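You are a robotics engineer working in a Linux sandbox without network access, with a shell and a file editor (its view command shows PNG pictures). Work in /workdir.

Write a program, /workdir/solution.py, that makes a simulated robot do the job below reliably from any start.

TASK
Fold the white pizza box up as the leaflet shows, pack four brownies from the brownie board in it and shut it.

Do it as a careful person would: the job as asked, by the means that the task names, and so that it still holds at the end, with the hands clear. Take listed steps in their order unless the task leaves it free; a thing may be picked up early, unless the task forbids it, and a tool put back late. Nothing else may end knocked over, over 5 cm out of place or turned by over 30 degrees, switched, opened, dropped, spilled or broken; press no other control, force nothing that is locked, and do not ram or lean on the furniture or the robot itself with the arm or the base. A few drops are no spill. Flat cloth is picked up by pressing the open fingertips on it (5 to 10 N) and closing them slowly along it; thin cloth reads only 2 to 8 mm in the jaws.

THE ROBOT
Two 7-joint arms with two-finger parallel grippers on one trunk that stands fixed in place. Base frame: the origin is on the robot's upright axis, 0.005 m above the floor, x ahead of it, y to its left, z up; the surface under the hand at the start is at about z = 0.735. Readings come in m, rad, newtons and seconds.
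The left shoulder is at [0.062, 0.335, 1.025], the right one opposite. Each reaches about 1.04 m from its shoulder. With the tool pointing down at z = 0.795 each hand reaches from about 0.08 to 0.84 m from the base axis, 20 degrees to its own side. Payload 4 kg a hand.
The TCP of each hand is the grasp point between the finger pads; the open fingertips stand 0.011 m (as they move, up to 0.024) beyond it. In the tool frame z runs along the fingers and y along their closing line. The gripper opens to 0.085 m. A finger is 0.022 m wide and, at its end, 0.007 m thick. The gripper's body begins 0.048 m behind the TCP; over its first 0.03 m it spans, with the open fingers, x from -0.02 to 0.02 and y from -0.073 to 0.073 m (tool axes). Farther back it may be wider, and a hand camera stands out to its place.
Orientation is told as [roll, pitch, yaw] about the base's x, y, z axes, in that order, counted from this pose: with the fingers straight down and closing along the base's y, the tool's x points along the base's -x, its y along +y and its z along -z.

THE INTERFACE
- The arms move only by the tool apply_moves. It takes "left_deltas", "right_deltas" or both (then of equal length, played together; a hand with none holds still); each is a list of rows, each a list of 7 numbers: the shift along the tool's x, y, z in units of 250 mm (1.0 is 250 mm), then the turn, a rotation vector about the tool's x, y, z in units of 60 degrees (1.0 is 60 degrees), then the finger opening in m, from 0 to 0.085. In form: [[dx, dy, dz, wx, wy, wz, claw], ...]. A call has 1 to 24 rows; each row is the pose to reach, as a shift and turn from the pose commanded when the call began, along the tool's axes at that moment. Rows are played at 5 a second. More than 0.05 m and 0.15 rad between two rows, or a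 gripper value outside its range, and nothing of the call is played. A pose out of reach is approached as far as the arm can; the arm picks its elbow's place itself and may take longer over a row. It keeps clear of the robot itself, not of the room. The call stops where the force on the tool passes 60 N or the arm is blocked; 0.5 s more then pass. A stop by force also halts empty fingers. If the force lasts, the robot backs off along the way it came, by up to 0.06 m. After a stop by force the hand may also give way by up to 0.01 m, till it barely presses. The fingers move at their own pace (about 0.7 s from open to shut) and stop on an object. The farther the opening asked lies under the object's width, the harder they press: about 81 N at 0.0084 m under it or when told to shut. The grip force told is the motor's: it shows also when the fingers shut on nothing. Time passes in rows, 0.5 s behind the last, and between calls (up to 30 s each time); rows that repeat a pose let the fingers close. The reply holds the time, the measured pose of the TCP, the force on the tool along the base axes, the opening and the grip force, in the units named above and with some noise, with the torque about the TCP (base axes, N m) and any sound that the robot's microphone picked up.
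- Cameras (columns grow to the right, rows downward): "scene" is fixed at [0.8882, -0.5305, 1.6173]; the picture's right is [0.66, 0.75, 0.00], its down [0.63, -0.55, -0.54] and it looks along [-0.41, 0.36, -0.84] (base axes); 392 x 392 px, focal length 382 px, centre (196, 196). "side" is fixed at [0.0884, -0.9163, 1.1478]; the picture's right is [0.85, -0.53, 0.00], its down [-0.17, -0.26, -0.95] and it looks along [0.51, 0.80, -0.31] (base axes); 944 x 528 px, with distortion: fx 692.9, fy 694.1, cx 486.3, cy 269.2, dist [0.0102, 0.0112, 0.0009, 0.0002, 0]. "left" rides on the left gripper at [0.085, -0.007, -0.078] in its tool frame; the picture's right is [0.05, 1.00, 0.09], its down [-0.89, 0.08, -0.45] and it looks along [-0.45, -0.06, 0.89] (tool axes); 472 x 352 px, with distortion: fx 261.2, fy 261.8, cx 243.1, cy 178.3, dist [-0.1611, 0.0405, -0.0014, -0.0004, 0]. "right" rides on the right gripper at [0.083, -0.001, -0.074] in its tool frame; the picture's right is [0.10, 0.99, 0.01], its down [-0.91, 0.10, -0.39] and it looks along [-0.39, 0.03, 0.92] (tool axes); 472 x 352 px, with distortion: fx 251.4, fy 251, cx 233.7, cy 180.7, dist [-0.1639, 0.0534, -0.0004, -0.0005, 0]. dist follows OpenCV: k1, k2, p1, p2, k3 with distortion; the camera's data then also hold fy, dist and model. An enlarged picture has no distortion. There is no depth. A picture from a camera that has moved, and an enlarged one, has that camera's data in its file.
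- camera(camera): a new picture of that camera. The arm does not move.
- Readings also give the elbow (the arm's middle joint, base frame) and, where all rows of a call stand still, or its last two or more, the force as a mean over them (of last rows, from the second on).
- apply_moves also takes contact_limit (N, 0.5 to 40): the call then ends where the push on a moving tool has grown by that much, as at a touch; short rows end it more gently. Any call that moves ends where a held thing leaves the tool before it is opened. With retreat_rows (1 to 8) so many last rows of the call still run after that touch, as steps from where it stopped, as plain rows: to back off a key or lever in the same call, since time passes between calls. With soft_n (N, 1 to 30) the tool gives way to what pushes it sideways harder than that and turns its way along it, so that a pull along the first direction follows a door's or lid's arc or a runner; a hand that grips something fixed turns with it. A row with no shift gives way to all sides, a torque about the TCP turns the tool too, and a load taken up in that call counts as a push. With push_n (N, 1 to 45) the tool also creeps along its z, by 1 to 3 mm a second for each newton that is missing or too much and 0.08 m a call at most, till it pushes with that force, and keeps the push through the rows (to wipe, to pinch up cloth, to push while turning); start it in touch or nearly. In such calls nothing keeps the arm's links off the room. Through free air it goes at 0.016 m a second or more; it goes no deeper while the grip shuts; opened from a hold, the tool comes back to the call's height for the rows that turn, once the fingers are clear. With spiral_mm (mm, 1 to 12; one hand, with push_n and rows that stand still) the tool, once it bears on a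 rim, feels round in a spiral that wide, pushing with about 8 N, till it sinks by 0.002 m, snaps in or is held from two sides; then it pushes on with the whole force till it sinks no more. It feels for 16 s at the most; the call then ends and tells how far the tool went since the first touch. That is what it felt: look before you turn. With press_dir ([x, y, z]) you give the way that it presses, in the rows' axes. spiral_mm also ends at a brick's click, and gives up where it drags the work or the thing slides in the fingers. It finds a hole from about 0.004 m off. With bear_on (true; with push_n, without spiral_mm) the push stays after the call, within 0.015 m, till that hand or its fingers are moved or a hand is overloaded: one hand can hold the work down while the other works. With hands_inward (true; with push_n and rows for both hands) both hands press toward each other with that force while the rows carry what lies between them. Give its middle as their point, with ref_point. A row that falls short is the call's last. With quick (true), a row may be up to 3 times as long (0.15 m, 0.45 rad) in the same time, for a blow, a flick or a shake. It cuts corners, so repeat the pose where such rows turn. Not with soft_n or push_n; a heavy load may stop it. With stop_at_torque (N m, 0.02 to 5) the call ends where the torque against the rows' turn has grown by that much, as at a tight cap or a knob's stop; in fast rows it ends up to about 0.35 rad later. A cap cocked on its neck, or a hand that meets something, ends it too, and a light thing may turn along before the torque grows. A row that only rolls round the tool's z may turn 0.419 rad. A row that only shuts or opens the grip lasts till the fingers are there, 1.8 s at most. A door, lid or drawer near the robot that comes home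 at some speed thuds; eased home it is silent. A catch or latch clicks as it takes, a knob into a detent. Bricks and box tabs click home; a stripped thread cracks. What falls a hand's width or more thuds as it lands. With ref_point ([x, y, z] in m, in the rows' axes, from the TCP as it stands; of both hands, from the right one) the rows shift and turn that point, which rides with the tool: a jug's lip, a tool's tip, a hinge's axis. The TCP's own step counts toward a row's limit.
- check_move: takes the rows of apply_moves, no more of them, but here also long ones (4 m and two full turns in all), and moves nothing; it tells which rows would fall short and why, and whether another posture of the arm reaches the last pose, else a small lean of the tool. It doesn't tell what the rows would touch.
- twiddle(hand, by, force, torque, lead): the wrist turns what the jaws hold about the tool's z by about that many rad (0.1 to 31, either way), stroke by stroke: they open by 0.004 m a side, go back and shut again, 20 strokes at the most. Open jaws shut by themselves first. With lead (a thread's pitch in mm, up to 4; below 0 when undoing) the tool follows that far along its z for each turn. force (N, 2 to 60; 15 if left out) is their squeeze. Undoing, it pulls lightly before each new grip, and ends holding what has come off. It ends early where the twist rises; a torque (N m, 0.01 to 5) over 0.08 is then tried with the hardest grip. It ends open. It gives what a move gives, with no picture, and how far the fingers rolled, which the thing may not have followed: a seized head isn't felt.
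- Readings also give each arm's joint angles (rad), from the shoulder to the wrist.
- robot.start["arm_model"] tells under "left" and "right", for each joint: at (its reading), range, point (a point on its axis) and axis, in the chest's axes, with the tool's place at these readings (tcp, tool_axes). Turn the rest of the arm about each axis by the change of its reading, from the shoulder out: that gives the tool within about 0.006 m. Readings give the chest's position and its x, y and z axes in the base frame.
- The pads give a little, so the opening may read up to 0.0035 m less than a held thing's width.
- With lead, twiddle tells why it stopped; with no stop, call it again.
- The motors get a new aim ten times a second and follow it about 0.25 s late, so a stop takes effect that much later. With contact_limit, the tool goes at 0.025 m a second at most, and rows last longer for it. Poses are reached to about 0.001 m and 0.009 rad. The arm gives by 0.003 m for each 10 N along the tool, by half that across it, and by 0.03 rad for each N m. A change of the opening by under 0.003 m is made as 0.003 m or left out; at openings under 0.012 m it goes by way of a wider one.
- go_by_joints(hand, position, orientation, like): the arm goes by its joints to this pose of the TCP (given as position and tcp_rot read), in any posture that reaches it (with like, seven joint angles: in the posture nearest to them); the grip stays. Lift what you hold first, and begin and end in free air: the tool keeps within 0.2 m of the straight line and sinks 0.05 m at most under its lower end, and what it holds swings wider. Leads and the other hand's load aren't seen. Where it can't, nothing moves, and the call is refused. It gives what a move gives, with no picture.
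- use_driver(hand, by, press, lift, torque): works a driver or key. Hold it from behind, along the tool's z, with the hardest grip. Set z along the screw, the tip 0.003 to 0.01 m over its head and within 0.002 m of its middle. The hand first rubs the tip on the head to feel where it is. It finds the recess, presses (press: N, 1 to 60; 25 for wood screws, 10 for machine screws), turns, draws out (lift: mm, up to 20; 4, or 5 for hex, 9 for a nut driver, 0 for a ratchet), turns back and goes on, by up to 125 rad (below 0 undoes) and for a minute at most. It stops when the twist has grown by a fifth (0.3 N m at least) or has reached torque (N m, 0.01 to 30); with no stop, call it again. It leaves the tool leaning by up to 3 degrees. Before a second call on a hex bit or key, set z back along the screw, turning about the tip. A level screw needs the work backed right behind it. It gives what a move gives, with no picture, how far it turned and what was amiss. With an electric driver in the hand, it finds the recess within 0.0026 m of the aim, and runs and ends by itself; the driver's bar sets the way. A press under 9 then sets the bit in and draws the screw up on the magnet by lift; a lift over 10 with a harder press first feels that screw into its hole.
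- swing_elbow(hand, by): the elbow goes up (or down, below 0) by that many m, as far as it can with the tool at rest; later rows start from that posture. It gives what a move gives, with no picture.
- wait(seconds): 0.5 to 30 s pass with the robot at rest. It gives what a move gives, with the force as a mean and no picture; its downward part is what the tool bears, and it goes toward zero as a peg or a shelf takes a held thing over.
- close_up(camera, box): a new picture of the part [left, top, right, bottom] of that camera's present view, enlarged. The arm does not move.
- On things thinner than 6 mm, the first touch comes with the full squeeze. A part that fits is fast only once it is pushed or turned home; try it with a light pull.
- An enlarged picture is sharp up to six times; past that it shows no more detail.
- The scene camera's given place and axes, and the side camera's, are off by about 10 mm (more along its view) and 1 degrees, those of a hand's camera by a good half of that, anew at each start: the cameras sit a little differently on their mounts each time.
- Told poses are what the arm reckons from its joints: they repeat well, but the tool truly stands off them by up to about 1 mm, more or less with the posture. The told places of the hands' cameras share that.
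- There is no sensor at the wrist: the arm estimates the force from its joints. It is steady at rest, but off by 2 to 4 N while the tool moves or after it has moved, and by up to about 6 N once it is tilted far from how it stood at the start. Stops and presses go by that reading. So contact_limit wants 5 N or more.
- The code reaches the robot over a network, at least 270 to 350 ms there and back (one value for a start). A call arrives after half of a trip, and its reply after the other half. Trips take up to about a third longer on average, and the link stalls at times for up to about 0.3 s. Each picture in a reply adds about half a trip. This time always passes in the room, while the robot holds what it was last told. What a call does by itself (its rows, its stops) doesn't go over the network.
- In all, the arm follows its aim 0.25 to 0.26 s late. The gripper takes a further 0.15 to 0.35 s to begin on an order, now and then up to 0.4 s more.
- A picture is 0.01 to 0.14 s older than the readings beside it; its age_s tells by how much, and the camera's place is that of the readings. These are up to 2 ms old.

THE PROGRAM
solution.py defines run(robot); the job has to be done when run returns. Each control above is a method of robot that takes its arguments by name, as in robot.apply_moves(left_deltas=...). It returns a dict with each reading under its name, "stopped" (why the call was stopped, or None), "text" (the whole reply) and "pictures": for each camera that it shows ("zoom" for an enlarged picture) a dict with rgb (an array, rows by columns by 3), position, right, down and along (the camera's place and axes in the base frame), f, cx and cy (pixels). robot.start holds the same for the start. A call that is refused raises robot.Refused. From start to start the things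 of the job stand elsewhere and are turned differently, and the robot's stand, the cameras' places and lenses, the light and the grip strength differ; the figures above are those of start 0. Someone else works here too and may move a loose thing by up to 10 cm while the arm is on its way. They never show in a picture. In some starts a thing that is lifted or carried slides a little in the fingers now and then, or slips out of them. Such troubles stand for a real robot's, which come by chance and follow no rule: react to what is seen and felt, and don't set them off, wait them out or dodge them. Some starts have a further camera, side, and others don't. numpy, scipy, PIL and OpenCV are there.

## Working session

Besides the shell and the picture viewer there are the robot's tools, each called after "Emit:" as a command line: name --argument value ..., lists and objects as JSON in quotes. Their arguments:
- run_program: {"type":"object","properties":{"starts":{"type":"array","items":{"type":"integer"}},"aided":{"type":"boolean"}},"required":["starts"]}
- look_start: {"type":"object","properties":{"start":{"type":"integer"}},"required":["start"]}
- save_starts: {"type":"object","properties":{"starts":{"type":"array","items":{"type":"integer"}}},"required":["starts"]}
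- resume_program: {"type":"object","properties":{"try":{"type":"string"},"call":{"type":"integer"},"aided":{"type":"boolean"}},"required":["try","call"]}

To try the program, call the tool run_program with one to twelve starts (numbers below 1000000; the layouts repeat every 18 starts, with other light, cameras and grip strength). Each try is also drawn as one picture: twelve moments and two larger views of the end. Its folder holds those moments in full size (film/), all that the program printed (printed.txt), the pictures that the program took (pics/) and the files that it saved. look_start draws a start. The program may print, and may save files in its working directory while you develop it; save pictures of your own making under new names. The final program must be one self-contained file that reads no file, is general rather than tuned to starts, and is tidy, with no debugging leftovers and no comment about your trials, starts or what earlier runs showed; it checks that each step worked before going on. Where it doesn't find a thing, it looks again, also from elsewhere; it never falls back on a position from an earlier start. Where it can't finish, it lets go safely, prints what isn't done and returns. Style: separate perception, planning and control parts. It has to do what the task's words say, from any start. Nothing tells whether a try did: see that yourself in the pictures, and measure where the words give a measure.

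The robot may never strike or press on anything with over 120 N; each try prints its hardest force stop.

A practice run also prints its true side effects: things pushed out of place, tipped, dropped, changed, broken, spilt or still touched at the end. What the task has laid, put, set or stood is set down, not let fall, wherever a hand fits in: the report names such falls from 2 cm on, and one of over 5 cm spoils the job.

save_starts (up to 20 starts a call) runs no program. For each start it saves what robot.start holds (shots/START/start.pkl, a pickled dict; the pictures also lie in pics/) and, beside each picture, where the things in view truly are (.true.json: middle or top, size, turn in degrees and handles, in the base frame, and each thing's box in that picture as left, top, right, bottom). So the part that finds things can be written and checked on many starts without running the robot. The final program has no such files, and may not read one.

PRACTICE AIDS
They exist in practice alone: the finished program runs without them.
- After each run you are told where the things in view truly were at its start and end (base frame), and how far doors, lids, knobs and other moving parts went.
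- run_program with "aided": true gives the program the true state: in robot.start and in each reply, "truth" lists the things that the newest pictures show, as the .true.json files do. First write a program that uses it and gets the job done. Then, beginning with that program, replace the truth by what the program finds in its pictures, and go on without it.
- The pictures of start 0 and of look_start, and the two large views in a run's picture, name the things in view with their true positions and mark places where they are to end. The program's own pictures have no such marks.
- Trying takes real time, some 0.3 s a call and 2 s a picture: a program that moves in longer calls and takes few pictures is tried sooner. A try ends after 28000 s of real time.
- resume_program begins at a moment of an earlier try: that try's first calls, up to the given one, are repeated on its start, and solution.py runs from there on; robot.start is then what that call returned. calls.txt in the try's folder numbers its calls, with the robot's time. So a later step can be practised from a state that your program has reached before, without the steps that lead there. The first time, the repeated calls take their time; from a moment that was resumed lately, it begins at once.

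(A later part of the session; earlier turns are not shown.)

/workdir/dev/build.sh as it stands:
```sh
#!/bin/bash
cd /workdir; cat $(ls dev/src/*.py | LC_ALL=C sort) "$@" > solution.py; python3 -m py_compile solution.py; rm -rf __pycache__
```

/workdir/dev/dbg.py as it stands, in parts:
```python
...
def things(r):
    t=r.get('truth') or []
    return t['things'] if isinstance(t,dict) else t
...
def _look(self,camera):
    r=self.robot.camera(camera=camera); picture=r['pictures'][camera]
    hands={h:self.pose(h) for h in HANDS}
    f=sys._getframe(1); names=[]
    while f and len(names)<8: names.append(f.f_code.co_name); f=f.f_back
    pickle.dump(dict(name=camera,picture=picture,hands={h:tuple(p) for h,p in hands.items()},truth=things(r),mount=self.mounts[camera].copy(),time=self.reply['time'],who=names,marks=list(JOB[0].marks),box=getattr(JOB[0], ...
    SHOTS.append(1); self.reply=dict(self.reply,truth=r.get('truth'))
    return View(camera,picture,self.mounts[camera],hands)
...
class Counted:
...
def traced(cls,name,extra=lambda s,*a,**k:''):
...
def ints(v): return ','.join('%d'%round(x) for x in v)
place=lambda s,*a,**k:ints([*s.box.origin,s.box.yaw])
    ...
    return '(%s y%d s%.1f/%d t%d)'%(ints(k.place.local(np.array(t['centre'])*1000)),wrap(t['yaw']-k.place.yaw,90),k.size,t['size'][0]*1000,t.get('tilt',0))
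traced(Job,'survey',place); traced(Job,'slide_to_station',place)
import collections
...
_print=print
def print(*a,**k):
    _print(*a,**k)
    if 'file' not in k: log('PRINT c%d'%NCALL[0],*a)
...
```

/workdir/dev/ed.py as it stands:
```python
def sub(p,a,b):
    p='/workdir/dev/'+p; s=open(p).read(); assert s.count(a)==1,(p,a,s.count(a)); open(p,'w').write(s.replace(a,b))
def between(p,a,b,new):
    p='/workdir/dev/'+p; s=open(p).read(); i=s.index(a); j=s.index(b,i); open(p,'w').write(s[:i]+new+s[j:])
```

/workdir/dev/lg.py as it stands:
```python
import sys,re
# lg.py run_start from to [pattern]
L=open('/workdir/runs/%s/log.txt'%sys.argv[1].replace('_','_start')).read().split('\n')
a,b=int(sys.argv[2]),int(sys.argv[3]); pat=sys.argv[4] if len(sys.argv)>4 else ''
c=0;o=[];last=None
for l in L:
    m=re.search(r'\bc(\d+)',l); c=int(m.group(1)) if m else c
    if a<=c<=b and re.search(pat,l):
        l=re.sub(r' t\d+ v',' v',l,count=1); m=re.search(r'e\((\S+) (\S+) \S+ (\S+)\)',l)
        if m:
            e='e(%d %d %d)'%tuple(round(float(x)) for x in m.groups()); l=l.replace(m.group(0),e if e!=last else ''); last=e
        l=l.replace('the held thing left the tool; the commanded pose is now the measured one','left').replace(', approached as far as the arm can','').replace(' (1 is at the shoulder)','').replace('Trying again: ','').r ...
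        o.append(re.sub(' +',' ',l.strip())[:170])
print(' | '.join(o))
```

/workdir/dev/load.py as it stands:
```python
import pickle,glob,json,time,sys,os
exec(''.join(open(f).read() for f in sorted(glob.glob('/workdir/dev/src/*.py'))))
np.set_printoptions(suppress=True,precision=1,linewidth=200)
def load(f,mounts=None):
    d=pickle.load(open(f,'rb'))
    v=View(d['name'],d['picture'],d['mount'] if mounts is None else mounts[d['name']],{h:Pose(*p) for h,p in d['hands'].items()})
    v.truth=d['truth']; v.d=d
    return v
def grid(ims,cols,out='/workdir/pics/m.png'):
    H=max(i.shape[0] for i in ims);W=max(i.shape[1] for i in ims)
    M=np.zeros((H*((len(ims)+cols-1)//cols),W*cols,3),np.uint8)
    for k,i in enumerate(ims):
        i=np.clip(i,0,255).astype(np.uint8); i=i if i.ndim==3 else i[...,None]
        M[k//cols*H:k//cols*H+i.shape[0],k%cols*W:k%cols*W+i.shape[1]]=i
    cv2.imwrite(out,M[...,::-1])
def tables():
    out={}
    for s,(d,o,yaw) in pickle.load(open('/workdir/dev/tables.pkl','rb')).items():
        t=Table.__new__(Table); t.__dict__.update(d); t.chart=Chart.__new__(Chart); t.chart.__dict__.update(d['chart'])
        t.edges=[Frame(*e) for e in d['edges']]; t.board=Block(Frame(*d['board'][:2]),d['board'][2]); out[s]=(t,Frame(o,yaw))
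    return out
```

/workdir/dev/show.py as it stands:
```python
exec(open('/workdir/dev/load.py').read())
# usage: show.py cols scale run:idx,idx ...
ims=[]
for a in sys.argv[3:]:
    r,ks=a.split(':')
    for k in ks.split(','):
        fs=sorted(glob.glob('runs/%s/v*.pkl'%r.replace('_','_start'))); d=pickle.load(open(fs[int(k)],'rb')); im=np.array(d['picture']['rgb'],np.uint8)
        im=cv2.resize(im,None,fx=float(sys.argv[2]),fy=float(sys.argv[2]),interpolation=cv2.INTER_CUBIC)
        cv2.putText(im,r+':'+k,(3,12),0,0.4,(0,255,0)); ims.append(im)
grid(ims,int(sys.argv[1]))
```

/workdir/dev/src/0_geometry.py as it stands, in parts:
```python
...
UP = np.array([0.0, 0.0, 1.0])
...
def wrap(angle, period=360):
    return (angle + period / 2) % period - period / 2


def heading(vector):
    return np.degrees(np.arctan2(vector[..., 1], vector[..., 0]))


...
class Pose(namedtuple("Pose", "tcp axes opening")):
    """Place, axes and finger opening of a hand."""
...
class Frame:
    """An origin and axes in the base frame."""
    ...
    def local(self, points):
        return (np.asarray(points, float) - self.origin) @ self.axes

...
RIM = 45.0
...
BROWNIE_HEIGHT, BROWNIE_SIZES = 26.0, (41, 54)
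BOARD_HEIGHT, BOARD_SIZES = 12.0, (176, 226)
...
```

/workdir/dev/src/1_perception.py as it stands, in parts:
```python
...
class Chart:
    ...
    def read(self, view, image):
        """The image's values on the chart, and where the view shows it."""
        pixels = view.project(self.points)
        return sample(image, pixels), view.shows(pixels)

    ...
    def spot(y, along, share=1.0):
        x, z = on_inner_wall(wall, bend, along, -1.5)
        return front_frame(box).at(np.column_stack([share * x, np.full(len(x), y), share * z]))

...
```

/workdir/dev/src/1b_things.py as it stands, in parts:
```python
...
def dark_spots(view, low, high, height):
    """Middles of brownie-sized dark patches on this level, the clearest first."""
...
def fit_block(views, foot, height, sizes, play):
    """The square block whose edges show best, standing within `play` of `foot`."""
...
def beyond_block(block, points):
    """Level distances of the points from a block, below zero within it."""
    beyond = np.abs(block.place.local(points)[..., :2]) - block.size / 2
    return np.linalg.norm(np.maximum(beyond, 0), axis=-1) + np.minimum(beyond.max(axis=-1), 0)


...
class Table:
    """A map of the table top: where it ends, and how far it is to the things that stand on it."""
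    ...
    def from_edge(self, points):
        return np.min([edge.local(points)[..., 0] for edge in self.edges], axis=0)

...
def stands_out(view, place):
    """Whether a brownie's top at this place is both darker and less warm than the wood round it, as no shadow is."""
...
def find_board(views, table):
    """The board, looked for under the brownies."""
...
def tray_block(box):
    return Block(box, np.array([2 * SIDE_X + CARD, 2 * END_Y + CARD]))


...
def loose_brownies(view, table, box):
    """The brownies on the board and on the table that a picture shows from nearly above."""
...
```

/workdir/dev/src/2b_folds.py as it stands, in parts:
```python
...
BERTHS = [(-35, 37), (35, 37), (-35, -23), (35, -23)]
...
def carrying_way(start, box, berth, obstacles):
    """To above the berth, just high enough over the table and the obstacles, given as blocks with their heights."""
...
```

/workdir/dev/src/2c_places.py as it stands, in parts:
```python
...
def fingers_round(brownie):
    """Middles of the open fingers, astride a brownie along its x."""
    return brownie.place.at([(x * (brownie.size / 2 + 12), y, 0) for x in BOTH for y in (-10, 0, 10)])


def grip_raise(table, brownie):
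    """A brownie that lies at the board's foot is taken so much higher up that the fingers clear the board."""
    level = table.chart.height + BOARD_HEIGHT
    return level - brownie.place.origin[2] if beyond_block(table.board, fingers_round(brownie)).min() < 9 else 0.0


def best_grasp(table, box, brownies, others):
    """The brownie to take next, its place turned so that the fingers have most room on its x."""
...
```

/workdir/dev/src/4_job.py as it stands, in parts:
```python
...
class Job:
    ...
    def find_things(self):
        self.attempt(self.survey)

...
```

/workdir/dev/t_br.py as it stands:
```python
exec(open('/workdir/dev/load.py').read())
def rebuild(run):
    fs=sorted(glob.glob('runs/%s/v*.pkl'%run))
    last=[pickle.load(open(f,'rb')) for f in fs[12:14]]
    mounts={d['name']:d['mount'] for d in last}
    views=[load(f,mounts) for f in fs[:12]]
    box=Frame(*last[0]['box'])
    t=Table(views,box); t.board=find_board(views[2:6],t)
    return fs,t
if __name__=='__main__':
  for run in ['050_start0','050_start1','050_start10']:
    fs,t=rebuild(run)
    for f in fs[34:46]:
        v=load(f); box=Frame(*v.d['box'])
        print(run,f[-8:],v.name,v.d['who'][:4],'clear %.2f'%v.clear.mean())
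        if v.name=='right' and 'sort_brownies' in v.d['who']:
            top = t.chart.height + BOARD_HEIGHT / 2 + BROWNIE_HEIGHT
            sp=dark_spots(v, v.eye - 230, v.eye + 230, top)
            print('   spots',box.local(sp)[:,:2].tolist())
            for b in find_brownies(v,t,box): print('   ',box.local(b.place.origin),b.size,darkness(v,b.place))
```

```bash
cd /workdir; sed -n 60,180p dev/src/0_geometry.py; cat > /tmp/a.py <<'E'
__name__='x'
exec(open('/workdir/dev/t_br.py').read())
fs,t=rebuild('169_start113')
v=load(fs[70]); box=Frame(*v.d['box']); L=loose_brownies(v,t,box)
start=Pose(*load(fs[73]).d['hands']['right'])
obst=[(tray_block(box),RIM),(t.board,BOARD_HEIGHT)]+[(o,BROWNIE_HEIGHT) for o in L[1:]]
for p in carrying_way(start,box,BERTHS[0],obst)[:14]: print(p.tips,heading(p.axes[:,0]).round(),beyond_block(L[3],p.tips).round())
print([ (x['centre'],x['size']) for x in v.truth if x['name']=='brownie'])
E
python3 /tmp/a.py
```

```text
class Pose(namedtuple("Pose", "tcp axes opening")):
    """Place, axes and finger opening of a hand."""

    @property
    def tips(self):
        return self.tcp + self.axes[:, 2] * tip_reach(self.opening)

    def shifted(self, by):
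        return self._replace(tcp=self.tcp + by)

    def opened(self, opening):
        return self._replace(opening=opening)

    def spheres(self, body=True):
        """Middles and radii of spheres that cover the fingers, and the rest of the hand."""
        half, tip = self.opening / 2, tip_reach(self.opening)
        finger = [(half + 5, tip - 8, 14), (half + 8, tip - 28, 16), (half + 20, tip - 52, 24), (48, -66, 27)]
        local = [(0, side * y, z, r) for y, z, r in finger for side in (-1, 1)]
        if body:
            local += [(0, 0, -z, 52) for z in range(95, 330, 45)] + [(85, 0, -78, 32), (55, 0, -140, 48)]
        local = np.array(local, float)
        return self.tcp + local[:, :3] @ self.axes.T, local[:, 3]


class Frame:
    """An origin and axes in the base frame."""

    def __init__(self, origin=(0, 0, 0), yaw=0.0, axes=None):
        self.origin = np.array(origin, float)
        self.axes = turn("z", yaw) if axes is None else axes

    @property
    def yaw(self):
        return heading(self.axes[:, 0])

    def at(self, points):
        return self.origin + np.asarray(points, float) @ self.axes.T

    def local(self, points):
        return (np.asarray(points, float) - self.origin) @ self.axes

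    def sub(self, x, y, z=0.0, yaw=0.0, axes=None):
        return Frame(self.at((x, y, z)), axes=self.axes @ (turn("z", yaw) if axes is None else axes))

    def hand(self, x, y, z, camera, opening=0.0, lean=0.0, toward=0.0, pad=None):
        """Pose with the fingertips at x, y, z and the hand's camera on the heading `camera`.

        The wrist leans by `lean` to the heading `toward`. With `pad`, the point is the
        pad's edge of the finger on that heading instead of the middle between the fingers.
        """
        axes = self.axes @ turn("z", toward) @ turn("y", lean) @ turn("z", camera - toward + 180) @ TOOL_DOWN
        offset = np.array([0.0, 0.0, tip_reach(opening)])
        if pad is not None:
            offset[1] = np.sign(axes[:, 1] @ self.axes @ (cosd(pad), sind(pad), 0)) * opening / 2
        return Pose(self.at((x, y, z)) - axes @ offset, axes, opening)


def apart(one, other, radius=150):
    """How far two places of one thing differ, with their turn counted at this radius."""
    shift = np.linalg.norm((one.origin - other.origin)[:2])
    return shift + radius * np.radians(abs(wrap(one.yaw - other.yaw)))


class Failure(Exception):
    """A step could not be done."""


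# The blank: creases and panels.
CARD = 3.0
SIDE_X, END_Y, EAR_Y, WING_X = 86.5, 76.5, 73.2, 81.7
SIDE, WALL, INNER_WALL, LID, FLAP = 43.5, 43.0, 47.5, 141.8, 35.7
RIM = 45.0

# Cut edges of the blank's right half, from the front to the back.
FRONT_CUT = [(0, -167.8), (29, -167.8), (31, -170.7), (63, -170.7), (65, -167.8), (81, -167.8), (84, -130)]
SIDE_CUT = [(90, -129.4), (118, -129.4), (128, -109), (128, -75), (130, -74),
            (130, 74), (128, 75), (128, 104), (118, 124.2), (95, 124.2)]
LID_CUT = [(95, 131), (100.5, 135.6), (117.2, 163.6), (117.2, 243), (83, 256.8), (83, 263),
           (77.5, 263), (65.7, 298.2), (0, 298.2)]

# Cut edges of the lid's flaps, out from their creases and along them.
WING_OUTLINE = np.array([(18.8, 16.1), (35.5, 44.1), (35.5, 123.5), (1.3, 137.3)])
FLAP_OUTLINE = np.array([(1.7, -77.5), (36.9, -65.7), (36.9, 0), (36.9, 65.7), (1.7, 77.5)])


def outward(side):
    return 90 - 90 * side


def front_frame(box):
    """On the front wall's crease, with x pointing outward."""
    return box.sub(0, -END_Y, yaw=-90)


def on_inner_wall(wall, bend, along, back=1.5):
    """A point on the inner wall's back, with the front wall at one angle and the inner wall bent by another."""
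    angle = wall + bend
    return (WALL * cosd(wall) + along * cosd(angle) + back * sind(angle),
            1.5 + WALL * sind(wall) + along * sind(angle) - back * cosd(angle))


def lid_frame(box, wall, slope):
    """On the lid's crease, with z up the lid and y out of its back; both angles count from lying flat."""
    return box.sub(0, END_Y + WALL * cosd(wall), 1.5 + WALL * sind(wall), axes=turn("x", slope - 90))


def mirrored_outline(corners):
    half = np.array([(x, y, 0) for x, y in corners], float)
    half = np.vstack([np.linspace(a, b, int(np.linalg.norm(b - a) // 20) + 2)[1:] for a, b in zip(half, half[1:])])
    return np.vstack([half, half[::-1] * (-1, 1, 1)])


BLANK_OUTLINE = mirrored_outline(FRONT_CUT + SIDE_CUT + LID_CUT)
TRAY_OUTLINE = mirrored_outline([(0, -79), (90, -79), (90, 120)] + LID_CUT)


# The other things, with the range of their sides.
BROWNIE_HEIGHT, BROWNIE_SIZES = 26.0, (41, 54)
BOARD_HEIGHT, BOARD_SIZES = 12.0, (176, 226)
STAND_HEIGHT = 280.0
PAD_GIVE = 0.5
[ 502.2 -149.   774.9] 59.0 85.0
[ 499.8 -134.4  780.7] 59.0 70.0
[ 497.4 -119.8  795.4] 59.0 55.0
[ 495.  -105.2  800.9] 59.0 41.0
[492.6 -90.7 800.9] 59.0 26.0
[490.2 -76.1 800.9] 59.0 11.0
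[487.8 -61.5 800.9] 59.0 -4.0
[485.4 -46.9 800.9] 59.0 -18.0
[483.  -32.3 800.9] 59.0 -11.0
[480.6 -17.7 800.9] 59.0 3.0
[478.2  -3.2 800.9] 59.0 18.0
[475.8  11.4 801.1] 59.0 33.0
[473.4  26.  807.9] 59.0 48.0
[470.9  40.6 807.9] 59.0 62.0
[([0.503, -0.15, 0.775], [0.048, 0.048, 0.028]), ([0.482, -0.045, 0.775], [0.048, 0.048, 0.028]), ([0.406, -0.043, 0.775], [0.048, 0.048, 0.028]), ([0.403, -0.189, 0.775], [0.048, 0.048, 0.028])]
```

```bash
cd /workdir; for s in 92 97 101 102; do python3 dev/lg.py 152_$s 0 900 ' lift |grip_force' | sed 's/ y[-0-9]* s[0-9./]* t0//g'; done; python3 dev/resume.py 169_113:69:328 '
v=A.look("right")
def st(): return " ".join(ints(np.array(t["centre"])*1000)+"t%d"%t["tilt"] for t in brownies())
L=[Block(Frame((481,-44,761),-171),45)]
A.commanded["right"]=A.wanted["right"]=A.commanded["right"].opened(44.8)
way=carrying_way(A.commanded["right"],j.box,BERTHS[0],[(tray_block(j.box),RIM),(j.table.board,BOARD_HEIGHT),(L[0],BROWNIE_HEIGHT)])
_print(len(way),A.pose("right").tips,st())
for p in way[:8]:
    A.move(25,right=[p]); _print(p.tips,A.pose("right").tips,st())
'
```

```text
c298 v67 lift 9.5 g1.9(0,-1,15) e(-1 0 0) | c319 v74 lift 0.0 g1.0(1,0,24) | c321 v74 grip_force 0.5(0,-2,15) | c325 v74 grip_force 1.0(0,-2,15) | c350 v81 lift 3.0 g3.2(1,0,15) e(-1 -1 0) | c375 v88 lift 0.0 g0.4(0,0,24) e(-1 0 0) | c377 v88 grip_force 1.0(0,-1,15) | c403 v95 lift 0.5 g1.2(0,0,24) | c404 v95 grip_force 1.2(0,-1,15) | c431 v102 lift 0.0 g0.7(0,0,25) | c432 v102 grip_force 0.8(0,-2,15) | c436 v102 grip_force 0.9(0,-3,15)
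c299 v67 lift 8.5 g7.3(1,-3,13) e(0 -2 0) | c322 v74 lift 2.0 g0.6(0,-2,20 y0 s40.0/46 t1) | c324 v74 grip_force 1.2(0,-6,7) | c347 v81 lift 7.0 g10.3(1,-3,13) e(0 -1 0) | c373 v88 lift 4.5 g7.2(1,-3,13) e(1 -1 0) | c398 v95 lift 2.5 g1.3(0,-3,20 y0 s40.5/46 t1) | c400 v95 grip_force 0.7(-1,-6,7) | c404 v95 grip_force 0.7(0,-5,3) | c434 v102 lift 6.0 g10.5(0,-2,13) e(0 -1 0) | c461 v109 lift 0.0 g0.6(0,-2,23) | c463 v109 grip_force 1.2(1,-4,12) | c489 v116 lift 0.0 g0.5(0,-3,23) e(1 -1 0) | c491 v116 grip_force 0.9(0,-4,12)
c298 v67 lift 0.0 g2.3(1,-1,24) e(1 -2 0) | c300 v67 grip_force 2.0(1,-3,15) | c324 v74 lift 0.0 g1.6(2,-2,24) e(2 -2 0) | c326 v74 grip_force 1.4(1,-3,15) | c350 v81 lift 0.0 g1.9(1,-1,24) | c352 v81 grip_force 1.3(1,-3,9 y0 s45.6/48 t1) | c376 v88 lift 0.0 g1.8(1,-2,24) e(1 -1 0) | c377 v88 grip_force 1.5(1,-3,15)
c301 v67 lift 2.5 g0.7(1,-1,20) e(1 0 0) | c303 v67 grip_force 1.3(0,-3,6) | c327 v74 lift 1.5 g0.7(1,-3,21) | c329 v74 grip_force 1.0(0,-4,9) | c354 v81 lift 3.0 g1.7(2,1,12) | c378 v88 lift 0.0 g1.3(0,0,23) | c379 v88 grip_force 1.2(0,-3,13) | c403 v95 lift 0.0 g1.1(1,-1,22) | c404 v95 grip_force 0.8(0,-4,12) | c408 v95 grip_force 0.9(0,-4,12)
[('169_113:69:328', 719.5)]
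```

Emit:
resume_program --try "169_start113" --call 328 --aided true

```text
start 113: the program ran to its end; ended at 729 s after 9 calls; force stops 0; side effects: brownie is still touched; picture: runs/170_start113/film.png
truly, at the start (base frame, m): white pizza box middle [0.391, 0.291, 0.751], turned -24.0 degrees; brownie middle [0.406, -0.175, 0.775], turned -176.0 degrees; white pizza box inside top [0.391, 0.293, 0.752], turned -24.0 degrees; brownie middle [0.46, -0.02, 0.775], turned -162.0 degrees; brownie middle [0.385, -0.031, 0.775], turned -108.0 degrees; brownie middle [0.5, -0.121, 0.775], turned -112.0 degrees; brownie board middle [0.446, -0.091, 0.755], turned 107.0 degrees; white pizza box right side middle [0.49, 0.247, 0.751], turned to 0.0 degrees (shut 90.0, open 0.0); white pizza box right back ear middle [0.529, 0.337, 0.751], turned to 0.0 degrees (shut 90.0, open 0.0); white pizza box back wall middle [0.43, 0.381, 0.751], turned to -0.0 degrees (shut 90.0, open 0.0); white pizza box right front ear middle [0.449, 0.156, 0.751], turned to -0.0 degrees (shut 90.0, open 0.0); white pizza box front wall middle [0.351, 0.201, 0.751], turned to -0.0 degrees (shut 90.0, open 0.0); white pizza box wall top middle [0.341, 0.178, 0.751], turned to -0.0 degrees (shut 90.0, open 0.0); box leaflet middle [0.77, -0.159, 0.882], turned -104.0 degrees; white pizza box right lid wing middle [0.559, 0.429, 0.751], turned to 0.0 degrees (shut 90.0, open 0.0); white pizza box left side middle [0.292, 0.335, 0.751], turned to 0.0 degrees (shut 90.0, open 0.0)
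truly, at the end (base frame, m): white pizza box middle [0.451, 0.179, 0.751], turned -30.0 degrees; brownie middle [0.485, -0.047, 0.809], turned -121.0 degrees; white pizza box inside top [0.451, 0.18, 0.752], turned -30.0 degrees; brownie middle [0.482, -0.045, 0.775], turned -171.0 degrees; brownie middle [0.406, -0.043, 0.775], turned -117.0 degrees; brownie middle [0.403, -0.189, 0.775], turned 174.0 degrees; brownie board middle [0.456, -0.113, 0.755], turned 97.0 degrees; white pizza box right front ear middle [0.465, 0.086, 0.772], turned to 89.5 degrees (shut 90.0, open 0.0); white pizza box lid flap middle [0.524, 0.306, 0.925], turned to 49.8 degrees (shut 90.0, open 0.0); white pizza box wall top middle [0.414, 0.115, 0.794], turned to 89.9 degrees (shut 90.0, open 0.0); white pizza box front wall middle [0.412, 0.113, 0.772], turned to 89.3 degrees (shut 90.0, open 0.0); white pizza box inner wall middle [0.416, 0.119, 0.772], turned to 89.2 degrees (shut 90.0, open 0.0); white pizza box right side middle [0.526, 0.135, 0.772], turned to 89.3 degrees (shut 90.0, open 0.0); white pizza box left lid wing middle [0.441, 0.323, 0.85], turned to 93.8 degrees (shut 90.0, open 0.0); white pizza box lid middle [0.518, 0.295, 0.843], turned to 38.7 degrees (shut 90.0, open 0.0); white pizza box left front ear middle [0.362, 0.146, 0.772], turned to 89.5 degrees (shut 90.0, open 0.0)
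truly, parts that move: white pizza box right side turns from 90 (shut) to 0 (open) degrees: 0 at the start, 0 to 134.7 on the way, 89.3 at the end; white pizza box right back ear turns from 90 (shut) to 0 (open) degrees: 0 at the start, -1 to 171.8 on the way, 92 at the end; white pizza box back wall turns from 90 (shut) to 0 (open) degrees: -0 at the start, -0.4 to 83.5 on the way, 33.7 at the end; white pizza box right front ear turns from 90 (shut) to 0 (open) degrees: -0 at the start, -1 to 141.6 on the way, 89.5 at the end; white pizza box front wall turns from 90 (shut) to 0 (open) degrees: -0 at the start, -0 to 92 on the way, 89.3 at the end; white pizza box wall top turns from 90 (shut) to 0 (open) degrees: -0 at the start, -0 to 98.7 on the way, 89.9 at the end; white pizza box right lid wing turns from 90 (shut) to 0 (open) degrees: 0 at the start, 0 to 172 on the way, 92.5 at the end; white pizza box left side turns from 90 (shut) to 0 (open) degrees: 0 at the start, 0 to 138 on the way, 89.3 at the end
27 [ 502.  -149.1  772.5] 502,-150,784t0 482,-45,775t0 406,-43,775t0 403,-189,775t0
[ 502.  -149.1  774.9] [ 502.1 -149.1  774.3] 502,-150,785t0 482,-45,775t0 406,-43,775t0 403,-189,775t0
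[ 499.6 -134.5  781.2] [ 499.6 -134.6  781.2] 500,-136,792t0 482,-45,775t0 406,-43,775t0 403,-189,775t0
[ 497.2 -119.9  796. ] [ 497.8 -120.6  796. ] 497,-121,806t0 482,-45,775t0 406,-43,775t0 403,-189,775t0
[ 494.8 -105.3  801. ] [ 495.3 -105.3  801.3] 495,-106,811t0 482,-45,775t0 406,-43,775t0 403,-189,775t0
[492.4 -90.7 801. ] [493.  -90.9 800.5] 493,-92,810t0 482,-45,775t0 406,-43,775t0 403,-189,775t0
[490.  -76.2 801. ] [490.6 -76.  801.2] 490,-77,811t0 482,-45,775t0 406,-43,775t0 403,-189,775t0
[487.6 -61.6 801. ] [487.8 -61.9 800.3] 488,-63,810t0 482,-45,775t0 406,-43,775t0 403,-189,775t0
[485.2 -47.  801. ] [485.6 -46.8 800.1] 485,-48,809t0 482,-45,775t0 406,-43,775t0 403,-189,775t0
```

```bash
cd /workdir; python3 dev/show.py 3 1 169_113:87,94,102; cat > /tmp/a.py <<'E'
__name__='x'
exec(open('/workdir/dev/t_br.py').read())
fs,t=rebuild('169_start113')
v=load(fs[87]); p=Pose(*v.d['hands']['right']); print(p.tips,heading(p.axes[:,0]))
v=load(fs[86]); box=Frame(*v.d['box']); L=loose_brownies(v,t,box)
b=best_grasp(t,box,L,L); print(b.place.origin,b.place.yaw,grip_raise(t,b),beyond_block(t.board,fingers_round(b)))
E
python3 /tmp/a.py
```

```text
[403.2  23.4 795.8] 21.00421185119657
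[468.   18.5 760.9] -82.00000000000001 0.0 [ 31.5  29.9  28.3 -37.7 -39.3 -40.8]
```

View /workdir/pics/m.png

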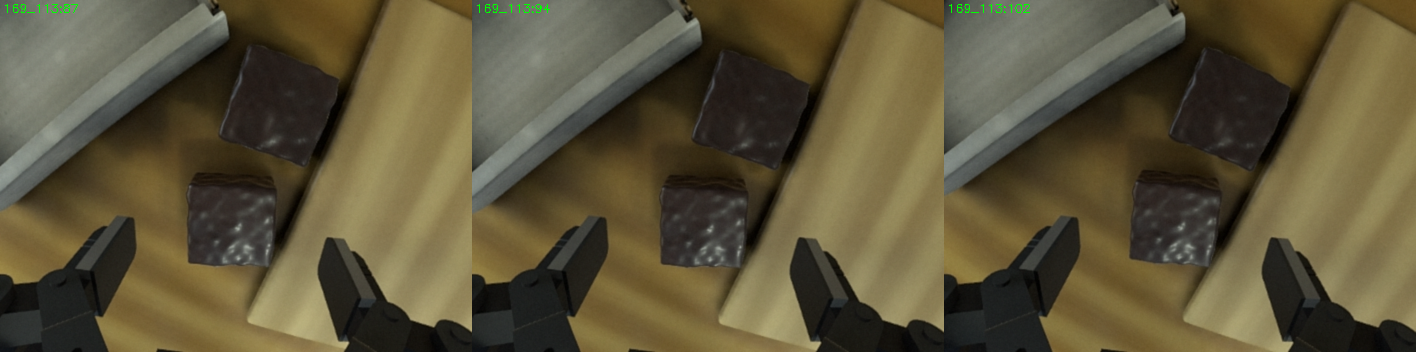

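```bash
cd /workdir; python3 - <<'E'
exec(open('dev/ed.py').read())
sub('dbg.py',"traced(Job,'survey',place);","""def board_err(j):
    b=j.table.board; t=[t for t in things(j.arms.reply) if t['name']=='brownie board'] or [TRUE['board']]
    return 'board(%s y%d s%d/%d)'%(ints(b.place.local(np.array(t[0]['centre'])*1000)[:2]),wrap(t[0]['yaw']-b.place.yaw,90),b.size,t[0]['size'][0]*1000)
traced(Job,'survey',lambda s:place(s)+' '+board_err(s));""")
sub('dbg.py',"    SHOTS.append(1);","    TRUE.update({'board':t for t in things(r) if t['name']=='brownie board'})\n    SHOTS.append(1);")
E
cat > /tmp/r.py <<'E'
def run(robot):
    import scipy
    j=JOB[0]=Job(Counted(robot)); j.find_things()
    _print(board_err(j),j.table.board.place.origin,j.table.board.place.yaw,np.__version__,cv2.__version__,scipy.__version__)
E
dev/build.sh dev/dbg.py /tmp/r.py; python3 -c "import numpy,cv2,scipy;print(numpy.__version__,cv2.__version__,scipy.__version__)"
```

```text
2.3.5 4.12.0 1.16.1
```

Emit:
run_program --starts '[113]' --aided true

```text
start 113: the program ran to its end; ended at 71 s after 31 calls; force stops 0; side effects: none; picture: runs/171_start113/film.png
truly, at the start (base frame, m): white pizza box middle [0.391, 0.291, 0.751], turned -24.0 degrees; brownie middle [0.406, -0.175, 0.775], turned -176.0 degrees; white pizza box inside top [0.391, 0.293, 0.752], turned -24.0 degrees; brownie middle [0.46, -0.02, 0.775], turned -162.0 degrees; brownie middle [0.385, -0.031, 0.775], turned -108.0 degrees; brownie middle [0.5, -0.121, 0.775], turned -112.0 degrees; brownie board middle [0.446, -0.091, 0.755], turned 107.0 degrees; white pizza box right side middle [0.49, 0.247, 0.751], turned to 0.0 degrees (shut 90.0, open 0.0); white pizza box right back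 ear middle [0.529, 0.337, 0.751], turned to 0.0 degrees (shut 90.0, open 0.0); white pizza box back wall middle [0.43, 0.381, 0.751], turned to -0.0 degrees (shut 90.0, open 0.0); white pizza box right front ear middle [0.449, 0.156, 0.751], turned to -0.0 degrees (shut 90.0, open 0.0); white pizza box front wall middle [0.351, 0.201, 0.751], turned to -0.0 degrees (shut 90.0, open 0.0); white pizza box wall top middle [0.341, 0.178, 0.751], turned to -0.0 degrees (shut 90.0, open 0.0); box leaflet middle [0.77, -0.159, 0.882], turned -104.0 degrees; white pizza box right lid wing middle [0.559, 0.429, 0.751], turned to 0.0 degrees (shut 90.0, open 0.0); white pizza box left side middle [0.292, 0.335, 0.751], turned to 0.0 degrees (shut 90.0, open 0.0)
truly, at the end (base frame, m): white pizza box middle [0.391, 0.291, 0.751], turned -24.0 degrees; brownie middle [0.406, -0.175, 0.775], turned -176.0 degrees; white pizza box inside top [0.391, 0.293, 0.752], turned -24.0 degrees; brownie middle [0.46, -0.02, 0.775], turned -162.0 degrees; brownie middle [0.385, -0.031, 0.775], turned -108.0 degrees; brownie middle [0.5, -0.121, 0.775], turned -112.0 degrees; white pizza box back wall middle [0.43, 0.381, 0.751], turned to -0.0 degrees (shut 90.0, open 0.0); white pizza box right front ear middle [0.449, 0.156, 0.751], turned to 0.0 degrees (shut 90.0, open 0.0); white pizza box inner wall middle [0.331, 0.156, 0.751], turned to -0.0 degrees (shut 90.0, open 0.0); white pizza box left back ear middle [0.331, 0.424, 0.751], turned to 0.0 degrees (shut 90.0, open 0.0); white pizza box wall top middle [0.341, 0.178, 0.751], turned to -0.0 degrees (shut 90.0, open 0.0); white pizza box lid middle [0.468, 0.466, 0.751], turned to 0.0 degrees (shut 90.0, open 0.0); white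 pizza box front wall middle [0.351, 0.201, 0.751], turned to 0.0 degrees (shut 90.0, open 0.0); white pizza box right back ear middle [0.529, 0.337, 0.751], turned to 0.0 degrees (shut 90.0, open 0.0); white pizza box left side middle [0.292, 0.335, 0.751], turned to 0.0 degrees (shut 90.0, open 0.0); white pizza box left lid wing middle [0.379, 0.508, 0.751], turned to 0.0 degrees (shut 90.0, open 0.0)
truly, parts that move: white pizza box right side turns from 90 (shut) to 0 (open) degrees: 0 at the start, 0 to 0 on the way, 0 at the end; white pizza box right back ear turns from 90 (shut) to 0 (open) degrees: 0 at the start, 0 to 0 on the way, 0 at the end; white pizza box back wall turns from 90 (shut) to 0 (open) degrees: -0 at the start, -0 to -0 on the way, -0 at the end; white pizza box right front ear turns from 90 (shut) to 0 (open) degrees: -0 at the start, -0 to -0 on the way, 0 at the end; white pizza box front wall turns from 90 (shut) to 0 (open) degrees: -0 at the start, -0 to -0 on the way, 0 at the end; white pizza box wall top turns from 90 (shut) to 0 (open) degrees: -0 at the start, -0 to -0 on the way, -0 at the end; white pizza box right lid wing turns from 90 (shut) to 0 (open) degrees: 0 at the start, 0 to 0 on the way, 0 at the end; white pizza box left side turns from 90 (shut) to 0 (open) degrees: 0 at the start, 0 to 0 on the way, 0 at the end
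board(-6,123 y1 s209/213) [ 485.3 -207.3  748.8] 16.000000000000004 2.3.5 4.12.0 1.16.1
```

```bash
cd /workdir; python3 - <<'E'
exec(open('dev/ed.py').read())
sub('load.py',"""d['mount'] if mounts is None else mounts[d['name']],{h:Pose(*p) for h,p in d['hands'].items()})
""","""d['mount'],{h:Pose(*p) for h,p in d['hands'].items()})
    if mounts is not None: v.mount=mounts[d['name']]
""")
E
cat > /tmp/a.py <<'E'
__name__='x'
exec(open('/workdir/dev/t_br.py').read())
fs,t=rebuild('169_start113'); print(t.board.place.origin)
last=[pickle.load(open(f,'rb')) for f in fs[12:14]]
mounts={d['name']:d['mount'] for d in last}
top = t.chart.height + BOARD_HEIGHT + BROWNIE_HEIGHT
for k in range(2,6):
    view=load(fs[k],mounts)
    print(k,view.eye,[(spot[:2].round().tolist(),bool(stands_out(view, Frame(spot - BROWNIE_HEIGHT * UP)))) for spot in dark_spots(view, view.eye - 230, view.eye + 230, top) if t.from_edge(spot) > 25])
E
python3 /tmp/a.py
cat > dev/t_bd2.py <<'E'
__name__='x'
exec(open('/workdir/dev/t_br.py').read())
seen={}
for path in sorted(glob.glob('runs/*/v013.pkl')):
    run=path.split('/')[1]
    d=pickle.load(open(path.replace('013','000'),'rb'))
    if 'survey' in d.get('who',[]) and d['truth'] and int(run[:3])>=50: seen[int(run.split('start')[1])]=run
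RUNS=[seen[k] for k in sorted(seen)]
def survey_of(run):
    fs=sorted(glob.glob('runs/%s/v*.pkl'%run))
    last=[pickle.load(open(f,'rb')) for f in fs[12:14]]
    mounts={d['name']:d['mount'] for d in last}
    views=[load(f,mounts) for f in fs[:12]]
    tr=[x for v in views for x in v.truth if x['name']=='brownie board'][0]
    return fs,views,Table(views,Frame(*last[0]['box'])),tr
def berr(b,tr): return np.array([*b.place.local(np.array(tr['centre'])*1000)[:2],wrap(tr['yaw']-b.place.yaw,90),b.size-tr['size'][0]*1000])
if len(sys.argv)>1 and sys.argv[1]=='all':
    print(len(RUNS))
    for run in RUNS:
        try:
            fs,views,t,tr=survey_of(run); e=berr(find_board(views[2:6],t),tr)
            if np.abs(e).max()>5: print(run,e,flush=True)
        except Exception as x: print(run,'EXC',x)
E
python3 dev/t_bd2.py all
```

```text
[ 485.5 -206.4  748.9]
2 [ 543.6  296.4 1150.5] []
3 [ 536.1 -198.1 1172.5] [([345.0, -367.0], True), ([505.0, -123.0], True), ([417.0, -173.0], True), ([397.0, -57.0], False), ([471.0, -39.0], True)]
4 [ 470.2  377.7 1138. ] []
5 [ 468.2 -273.4 1161.4] [([413.0, -176.0], True), ([389.0, -62.0], False), ([501.0, -128.0], True), ([465.0, -46.0], False)]
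71
100_start4 [ 5.5  3.3 -2.   5.5]
081_start14 [-3.9  2.7  0.   5.5]
103_start38 [-5.9  5.  -1.  10.1]
142_start94 [ 6.   5.  -1.   5.5]
152_start100 [ 6.5  4.2  0.  10.9]
171_start113 [ -5.7 122.6   1.   -3.8]
```

```bash
cd /workdir; cat > /tmp/a.py <<'E'
import sys
exec(open('/workdir/dev/t_bd2.py').read())
out={}
for run in RUNS:
    fs,views,t,tr=survey_of(run)
    top = t.chart.height + BOARD_HEIGHT + BROWNIE_HEIGHT
    B=np.unique([np.array(x['centre'][:2])*1000 for v in views for x in v.truth if x['name']=='brownie'],axis=0)
    sp=[(k,spot[:2]) for k,view in enumerate(views) if 2<=k<6 for spot in dark_spots(view, view.eye - 230, view.eye + 230, top) if t.from_edge(spot) > 25 and stands_out(view, Frame(spot - BROWNIE_HEIGHT * UP))]
    D=cdist([s for k,s in sp],B)
    false=[(k,s.round().tolist()) for (k,s),d in zip(sp,D.min(1)) if d>35]
    cnt=(D<35).sum(0)
    spots=np.array([s for k,s in sp]); gaps = cdist(spots, spots)
    spots = spots[gaps[gaps.sum(axis=1).argmin()] < BOARD_SIZES[1]]
    middle = (spots.min(axis=0) + spots.max(axis=0)) / 2
    off=np.linalg.norm(middle-np.array(tr['centre'][:2])*1000)
    print(run[9:],''.join(map(str,cnt)),false or '',round(off),end=' | ')
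E
python3 /tmp/a.py
```

```text
0 2122  16 | 1 2212  27 | 2 2222 [(3, [336.0, -375.0])] 11 | 3 2222  20 | 4 2121  8 | 5 0212  23 | 6 2222  9 | 7 2222  19 | 8 2222  7 | 9 2221  2 | 10 2121  4 | 11 2112  24 | 12 2222  14 | 13 2222  11 | 14 2222  8 | 15 2222  14 | 16 2222  15 | 17 2222  9 | 38 2122 [(2, [321.0, 143.0]), (5, [522.0, -263.0])] 32 | 39 2222  19 | 40 2121  7 | 41 1222  13 | 44 2222  7 | 45 2222  3 | 49 2222  9 | 50 2222  9 | 52 2222  12 | 54 2121  22 | 55 2222  22 | 56 2122  9 | 57 2212  19 | 61 2122  21 | 64 2121  6 | 66 2222  13 | 69 2222  9 | 72 1021  35 | 73 2222  22 | 74 2222  12 | 75 2222  19 | 76 2222  3 | 77 1212  14 | 78 2222  8 | 79 2122  29 | 80 2222  7 | 81 2222  6 | 82 2121  5 | 83 2112  24 | 84 2222  13 | 85 2222  10 | 86 2222  9 | 87 2222  14 | 88 2222  11 | 89 2222  9 | 90 1111  25 | 91 2212  19 | 92 2222  10 | 93 2212  17 | 94 2121  4 | 95 1222  14 | 96 2222  5 | 97 2222  21 | 98 2222  5 | 99 2222  6 | 100 2121  4 | 101 2112  19 | 102 2222  15 | 103 2222  9 | 104 2222  10 | 105 2222  18 | 113 0212 [(3, [346.0, -367.0])] 114 | 117 2221  5 | 
```

```bash
cd /workdir; cat > /tmp/a.py <<'E'
import pickle,glob,numpy as np,os
out={}
for path in sorted(glob.glob('runs/*/v060.pkl')):
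    run=path.split('/')[1]; fs=sorted(glob.glob('runs/%s/v*.pkl'%run))
    B=[];first=None
    for k,f in enumerate(fs):
        d=pickle.load(open(f,'rb'))
        if k==0 and 'survey' not in d.get('who',[]): break
        B+=[(k,*np.array(t['centre'][:2])*1000,t['yaw']) for t in d['truth'] if t['name']=='brownie board']
        if first is None and 'seek_brownies' in d.get('who',[]): first=k
    if not B: continue
    B=np.array(B); D=B[:,1:]-B[0,1:]
    if np.abs(D).max()>4: print(run,'first at',B[np.abs(D).max(1)>4][0,0],D[-1])
    if first: out[int(run.split('start')[1])]=(run,first)
pickle.dump(out,open('dev/overheads.pkl','wb')); print(len(out))
E
time python3 /tmp/a.py
```

```text
100_start1 first at 79.0 [7. 0. 0.]
100_start12 first at 78.0 [ 6. -1.  3.]
103_start50 first at 72.0 [ 7. -1.  2.]
169_start113 first at 63.0 [ 10. -22. -10.]
66
real	0m24.616s
user	0m1.199s
sys	0m2.261s
```

```bash
cd /workdir; cat > /tmp/a.py <<'E'
import sys
exec(open('/workdir/dev/t_bd2.py').read())
from scipy.spatial.distance import pdist
O=pickle.load(open('dev/overheads.pkl','rb'))
res={}
for s,(run,k) in sorted(O.items()):
    fs,views,t,tr=survey_of(run)
    over=load(fs[k])
    top = t.chart.height + BOARD_HEIGHT + BROWNIE_HEIGHT
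    txt=''
    P=[]
    for view,reach in ((views[3],230),(views[5],230),(over,180),(views[2],230),(views[4],230)):
        B=np.array([np.array(x['centre'][:2])*1000 for x in (over if view is over else views[3]).truth if x['name']=='brownie'])
        bl=[fit_block([view], spot - BROWNIE_HEIGHT * UP, BROWNIE_HEIGHT, BROWNIE_SIZES, 20) for spot in dark_spots(view, view.eye - reach, view.eye + reach, top) if t.from_edge(spot) > 25]
        p=np.array([b.place.origin[:2] for b in bl if stands_out(view,b.place)]).reshape(-1,2)
        D=cdist(p,B).min(1); P.append(p)
        txt+='%d'%(D<15).sum()+''.join('F%d'%d for d in D[D>=15])+','
    res[s]=P
    print(s,txt,end=' | ',flush=True)
pickle.dump(res,open('/tmp/res.pkl','wb'))
E
time python3 /tmp/a.py
```

```text
0 4,3,4,0,0, | 1 4,3,4,0,0, | 2 4,4,4,0F201,0, | 3 4,4,4,0,0, | 4 4,2,4,0,0, | 5 4,3F15,4,0,0, | 6 4,4,4,0,0, | 7 4,4,4,0,0, | 8 4,4,4,0,0, | 9 3,4,4,0,0, | 10 4,2,4,0,0, | 11 4,2,4,0,0, | 12 4,4,4,0,0, | 13 4,4,4,0,0, | 14 4,4,4,0,0, | 15 4,4,4,0,0, | 16 4,4,4,0,0, | 17 4,4,4,0,0, | 38 4,4F60,4,0,0, | 39 4,4,4,0,0, | 40 4,2,4,0,0, | 41 4,4,4,0,0, | 44 4,4,4,0,0, | 45 4,4,4,0,0, | 49 4,4,4,0,0, | 50 4,4,4,0,0, | 52 4,4,4,0,0, | 54 4,2,4,0,0, | 55 4,4,4,0,0, | 56 4,4,4,0,0, | 61 4,3,4,0,0, | 66 4,4,4,0,0, | 69 4,4,4,0,0, | 72 4,2,4,0,0, | 73 4,4,4,0,0, | 74 4,4,4,0,0, | 75 4,4,4,0,0, | 76 4,4,4,0,0, | 77 4,4,4,0,0, | 78 4,4,4,0,0, | 79 4,3,4,0,0, | 80 4,4,4,0,0, | 82 4,2,4,0,0, | 83 4,2,4,0,0, | 84 4,4,4,0,0, | 85 4,4,4,0,0, | 86 4,4,4,0,0, | 87 4,4,4,0,0, | 88 4,4,4,0,0, | 89 4,4,4,0,0, | 90 4,0,4,0,0, | 91 4,3,4,0,0, | 92 4,4,4,0,0, | 93 4,3,4,0,0, | 94 4,2,4,0,0, | 95 4,4,4,0,0, | 96 4,4,4,0,0, | 97 4,4,4,0,0, | 99 4,4,4,0,0, | 100 4,2,4,0,0, | 101 4,2,4,0,0, | 102 4,4,4,0,0, | 103 4,4,4,0,0, | 105 4,4,4,0,0, |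 113 4F202,4,4,0,0, | 117 3,4,4,0,0, | 
real	2m11.238s
user	2m9.782s
sys	0m0.723s
```

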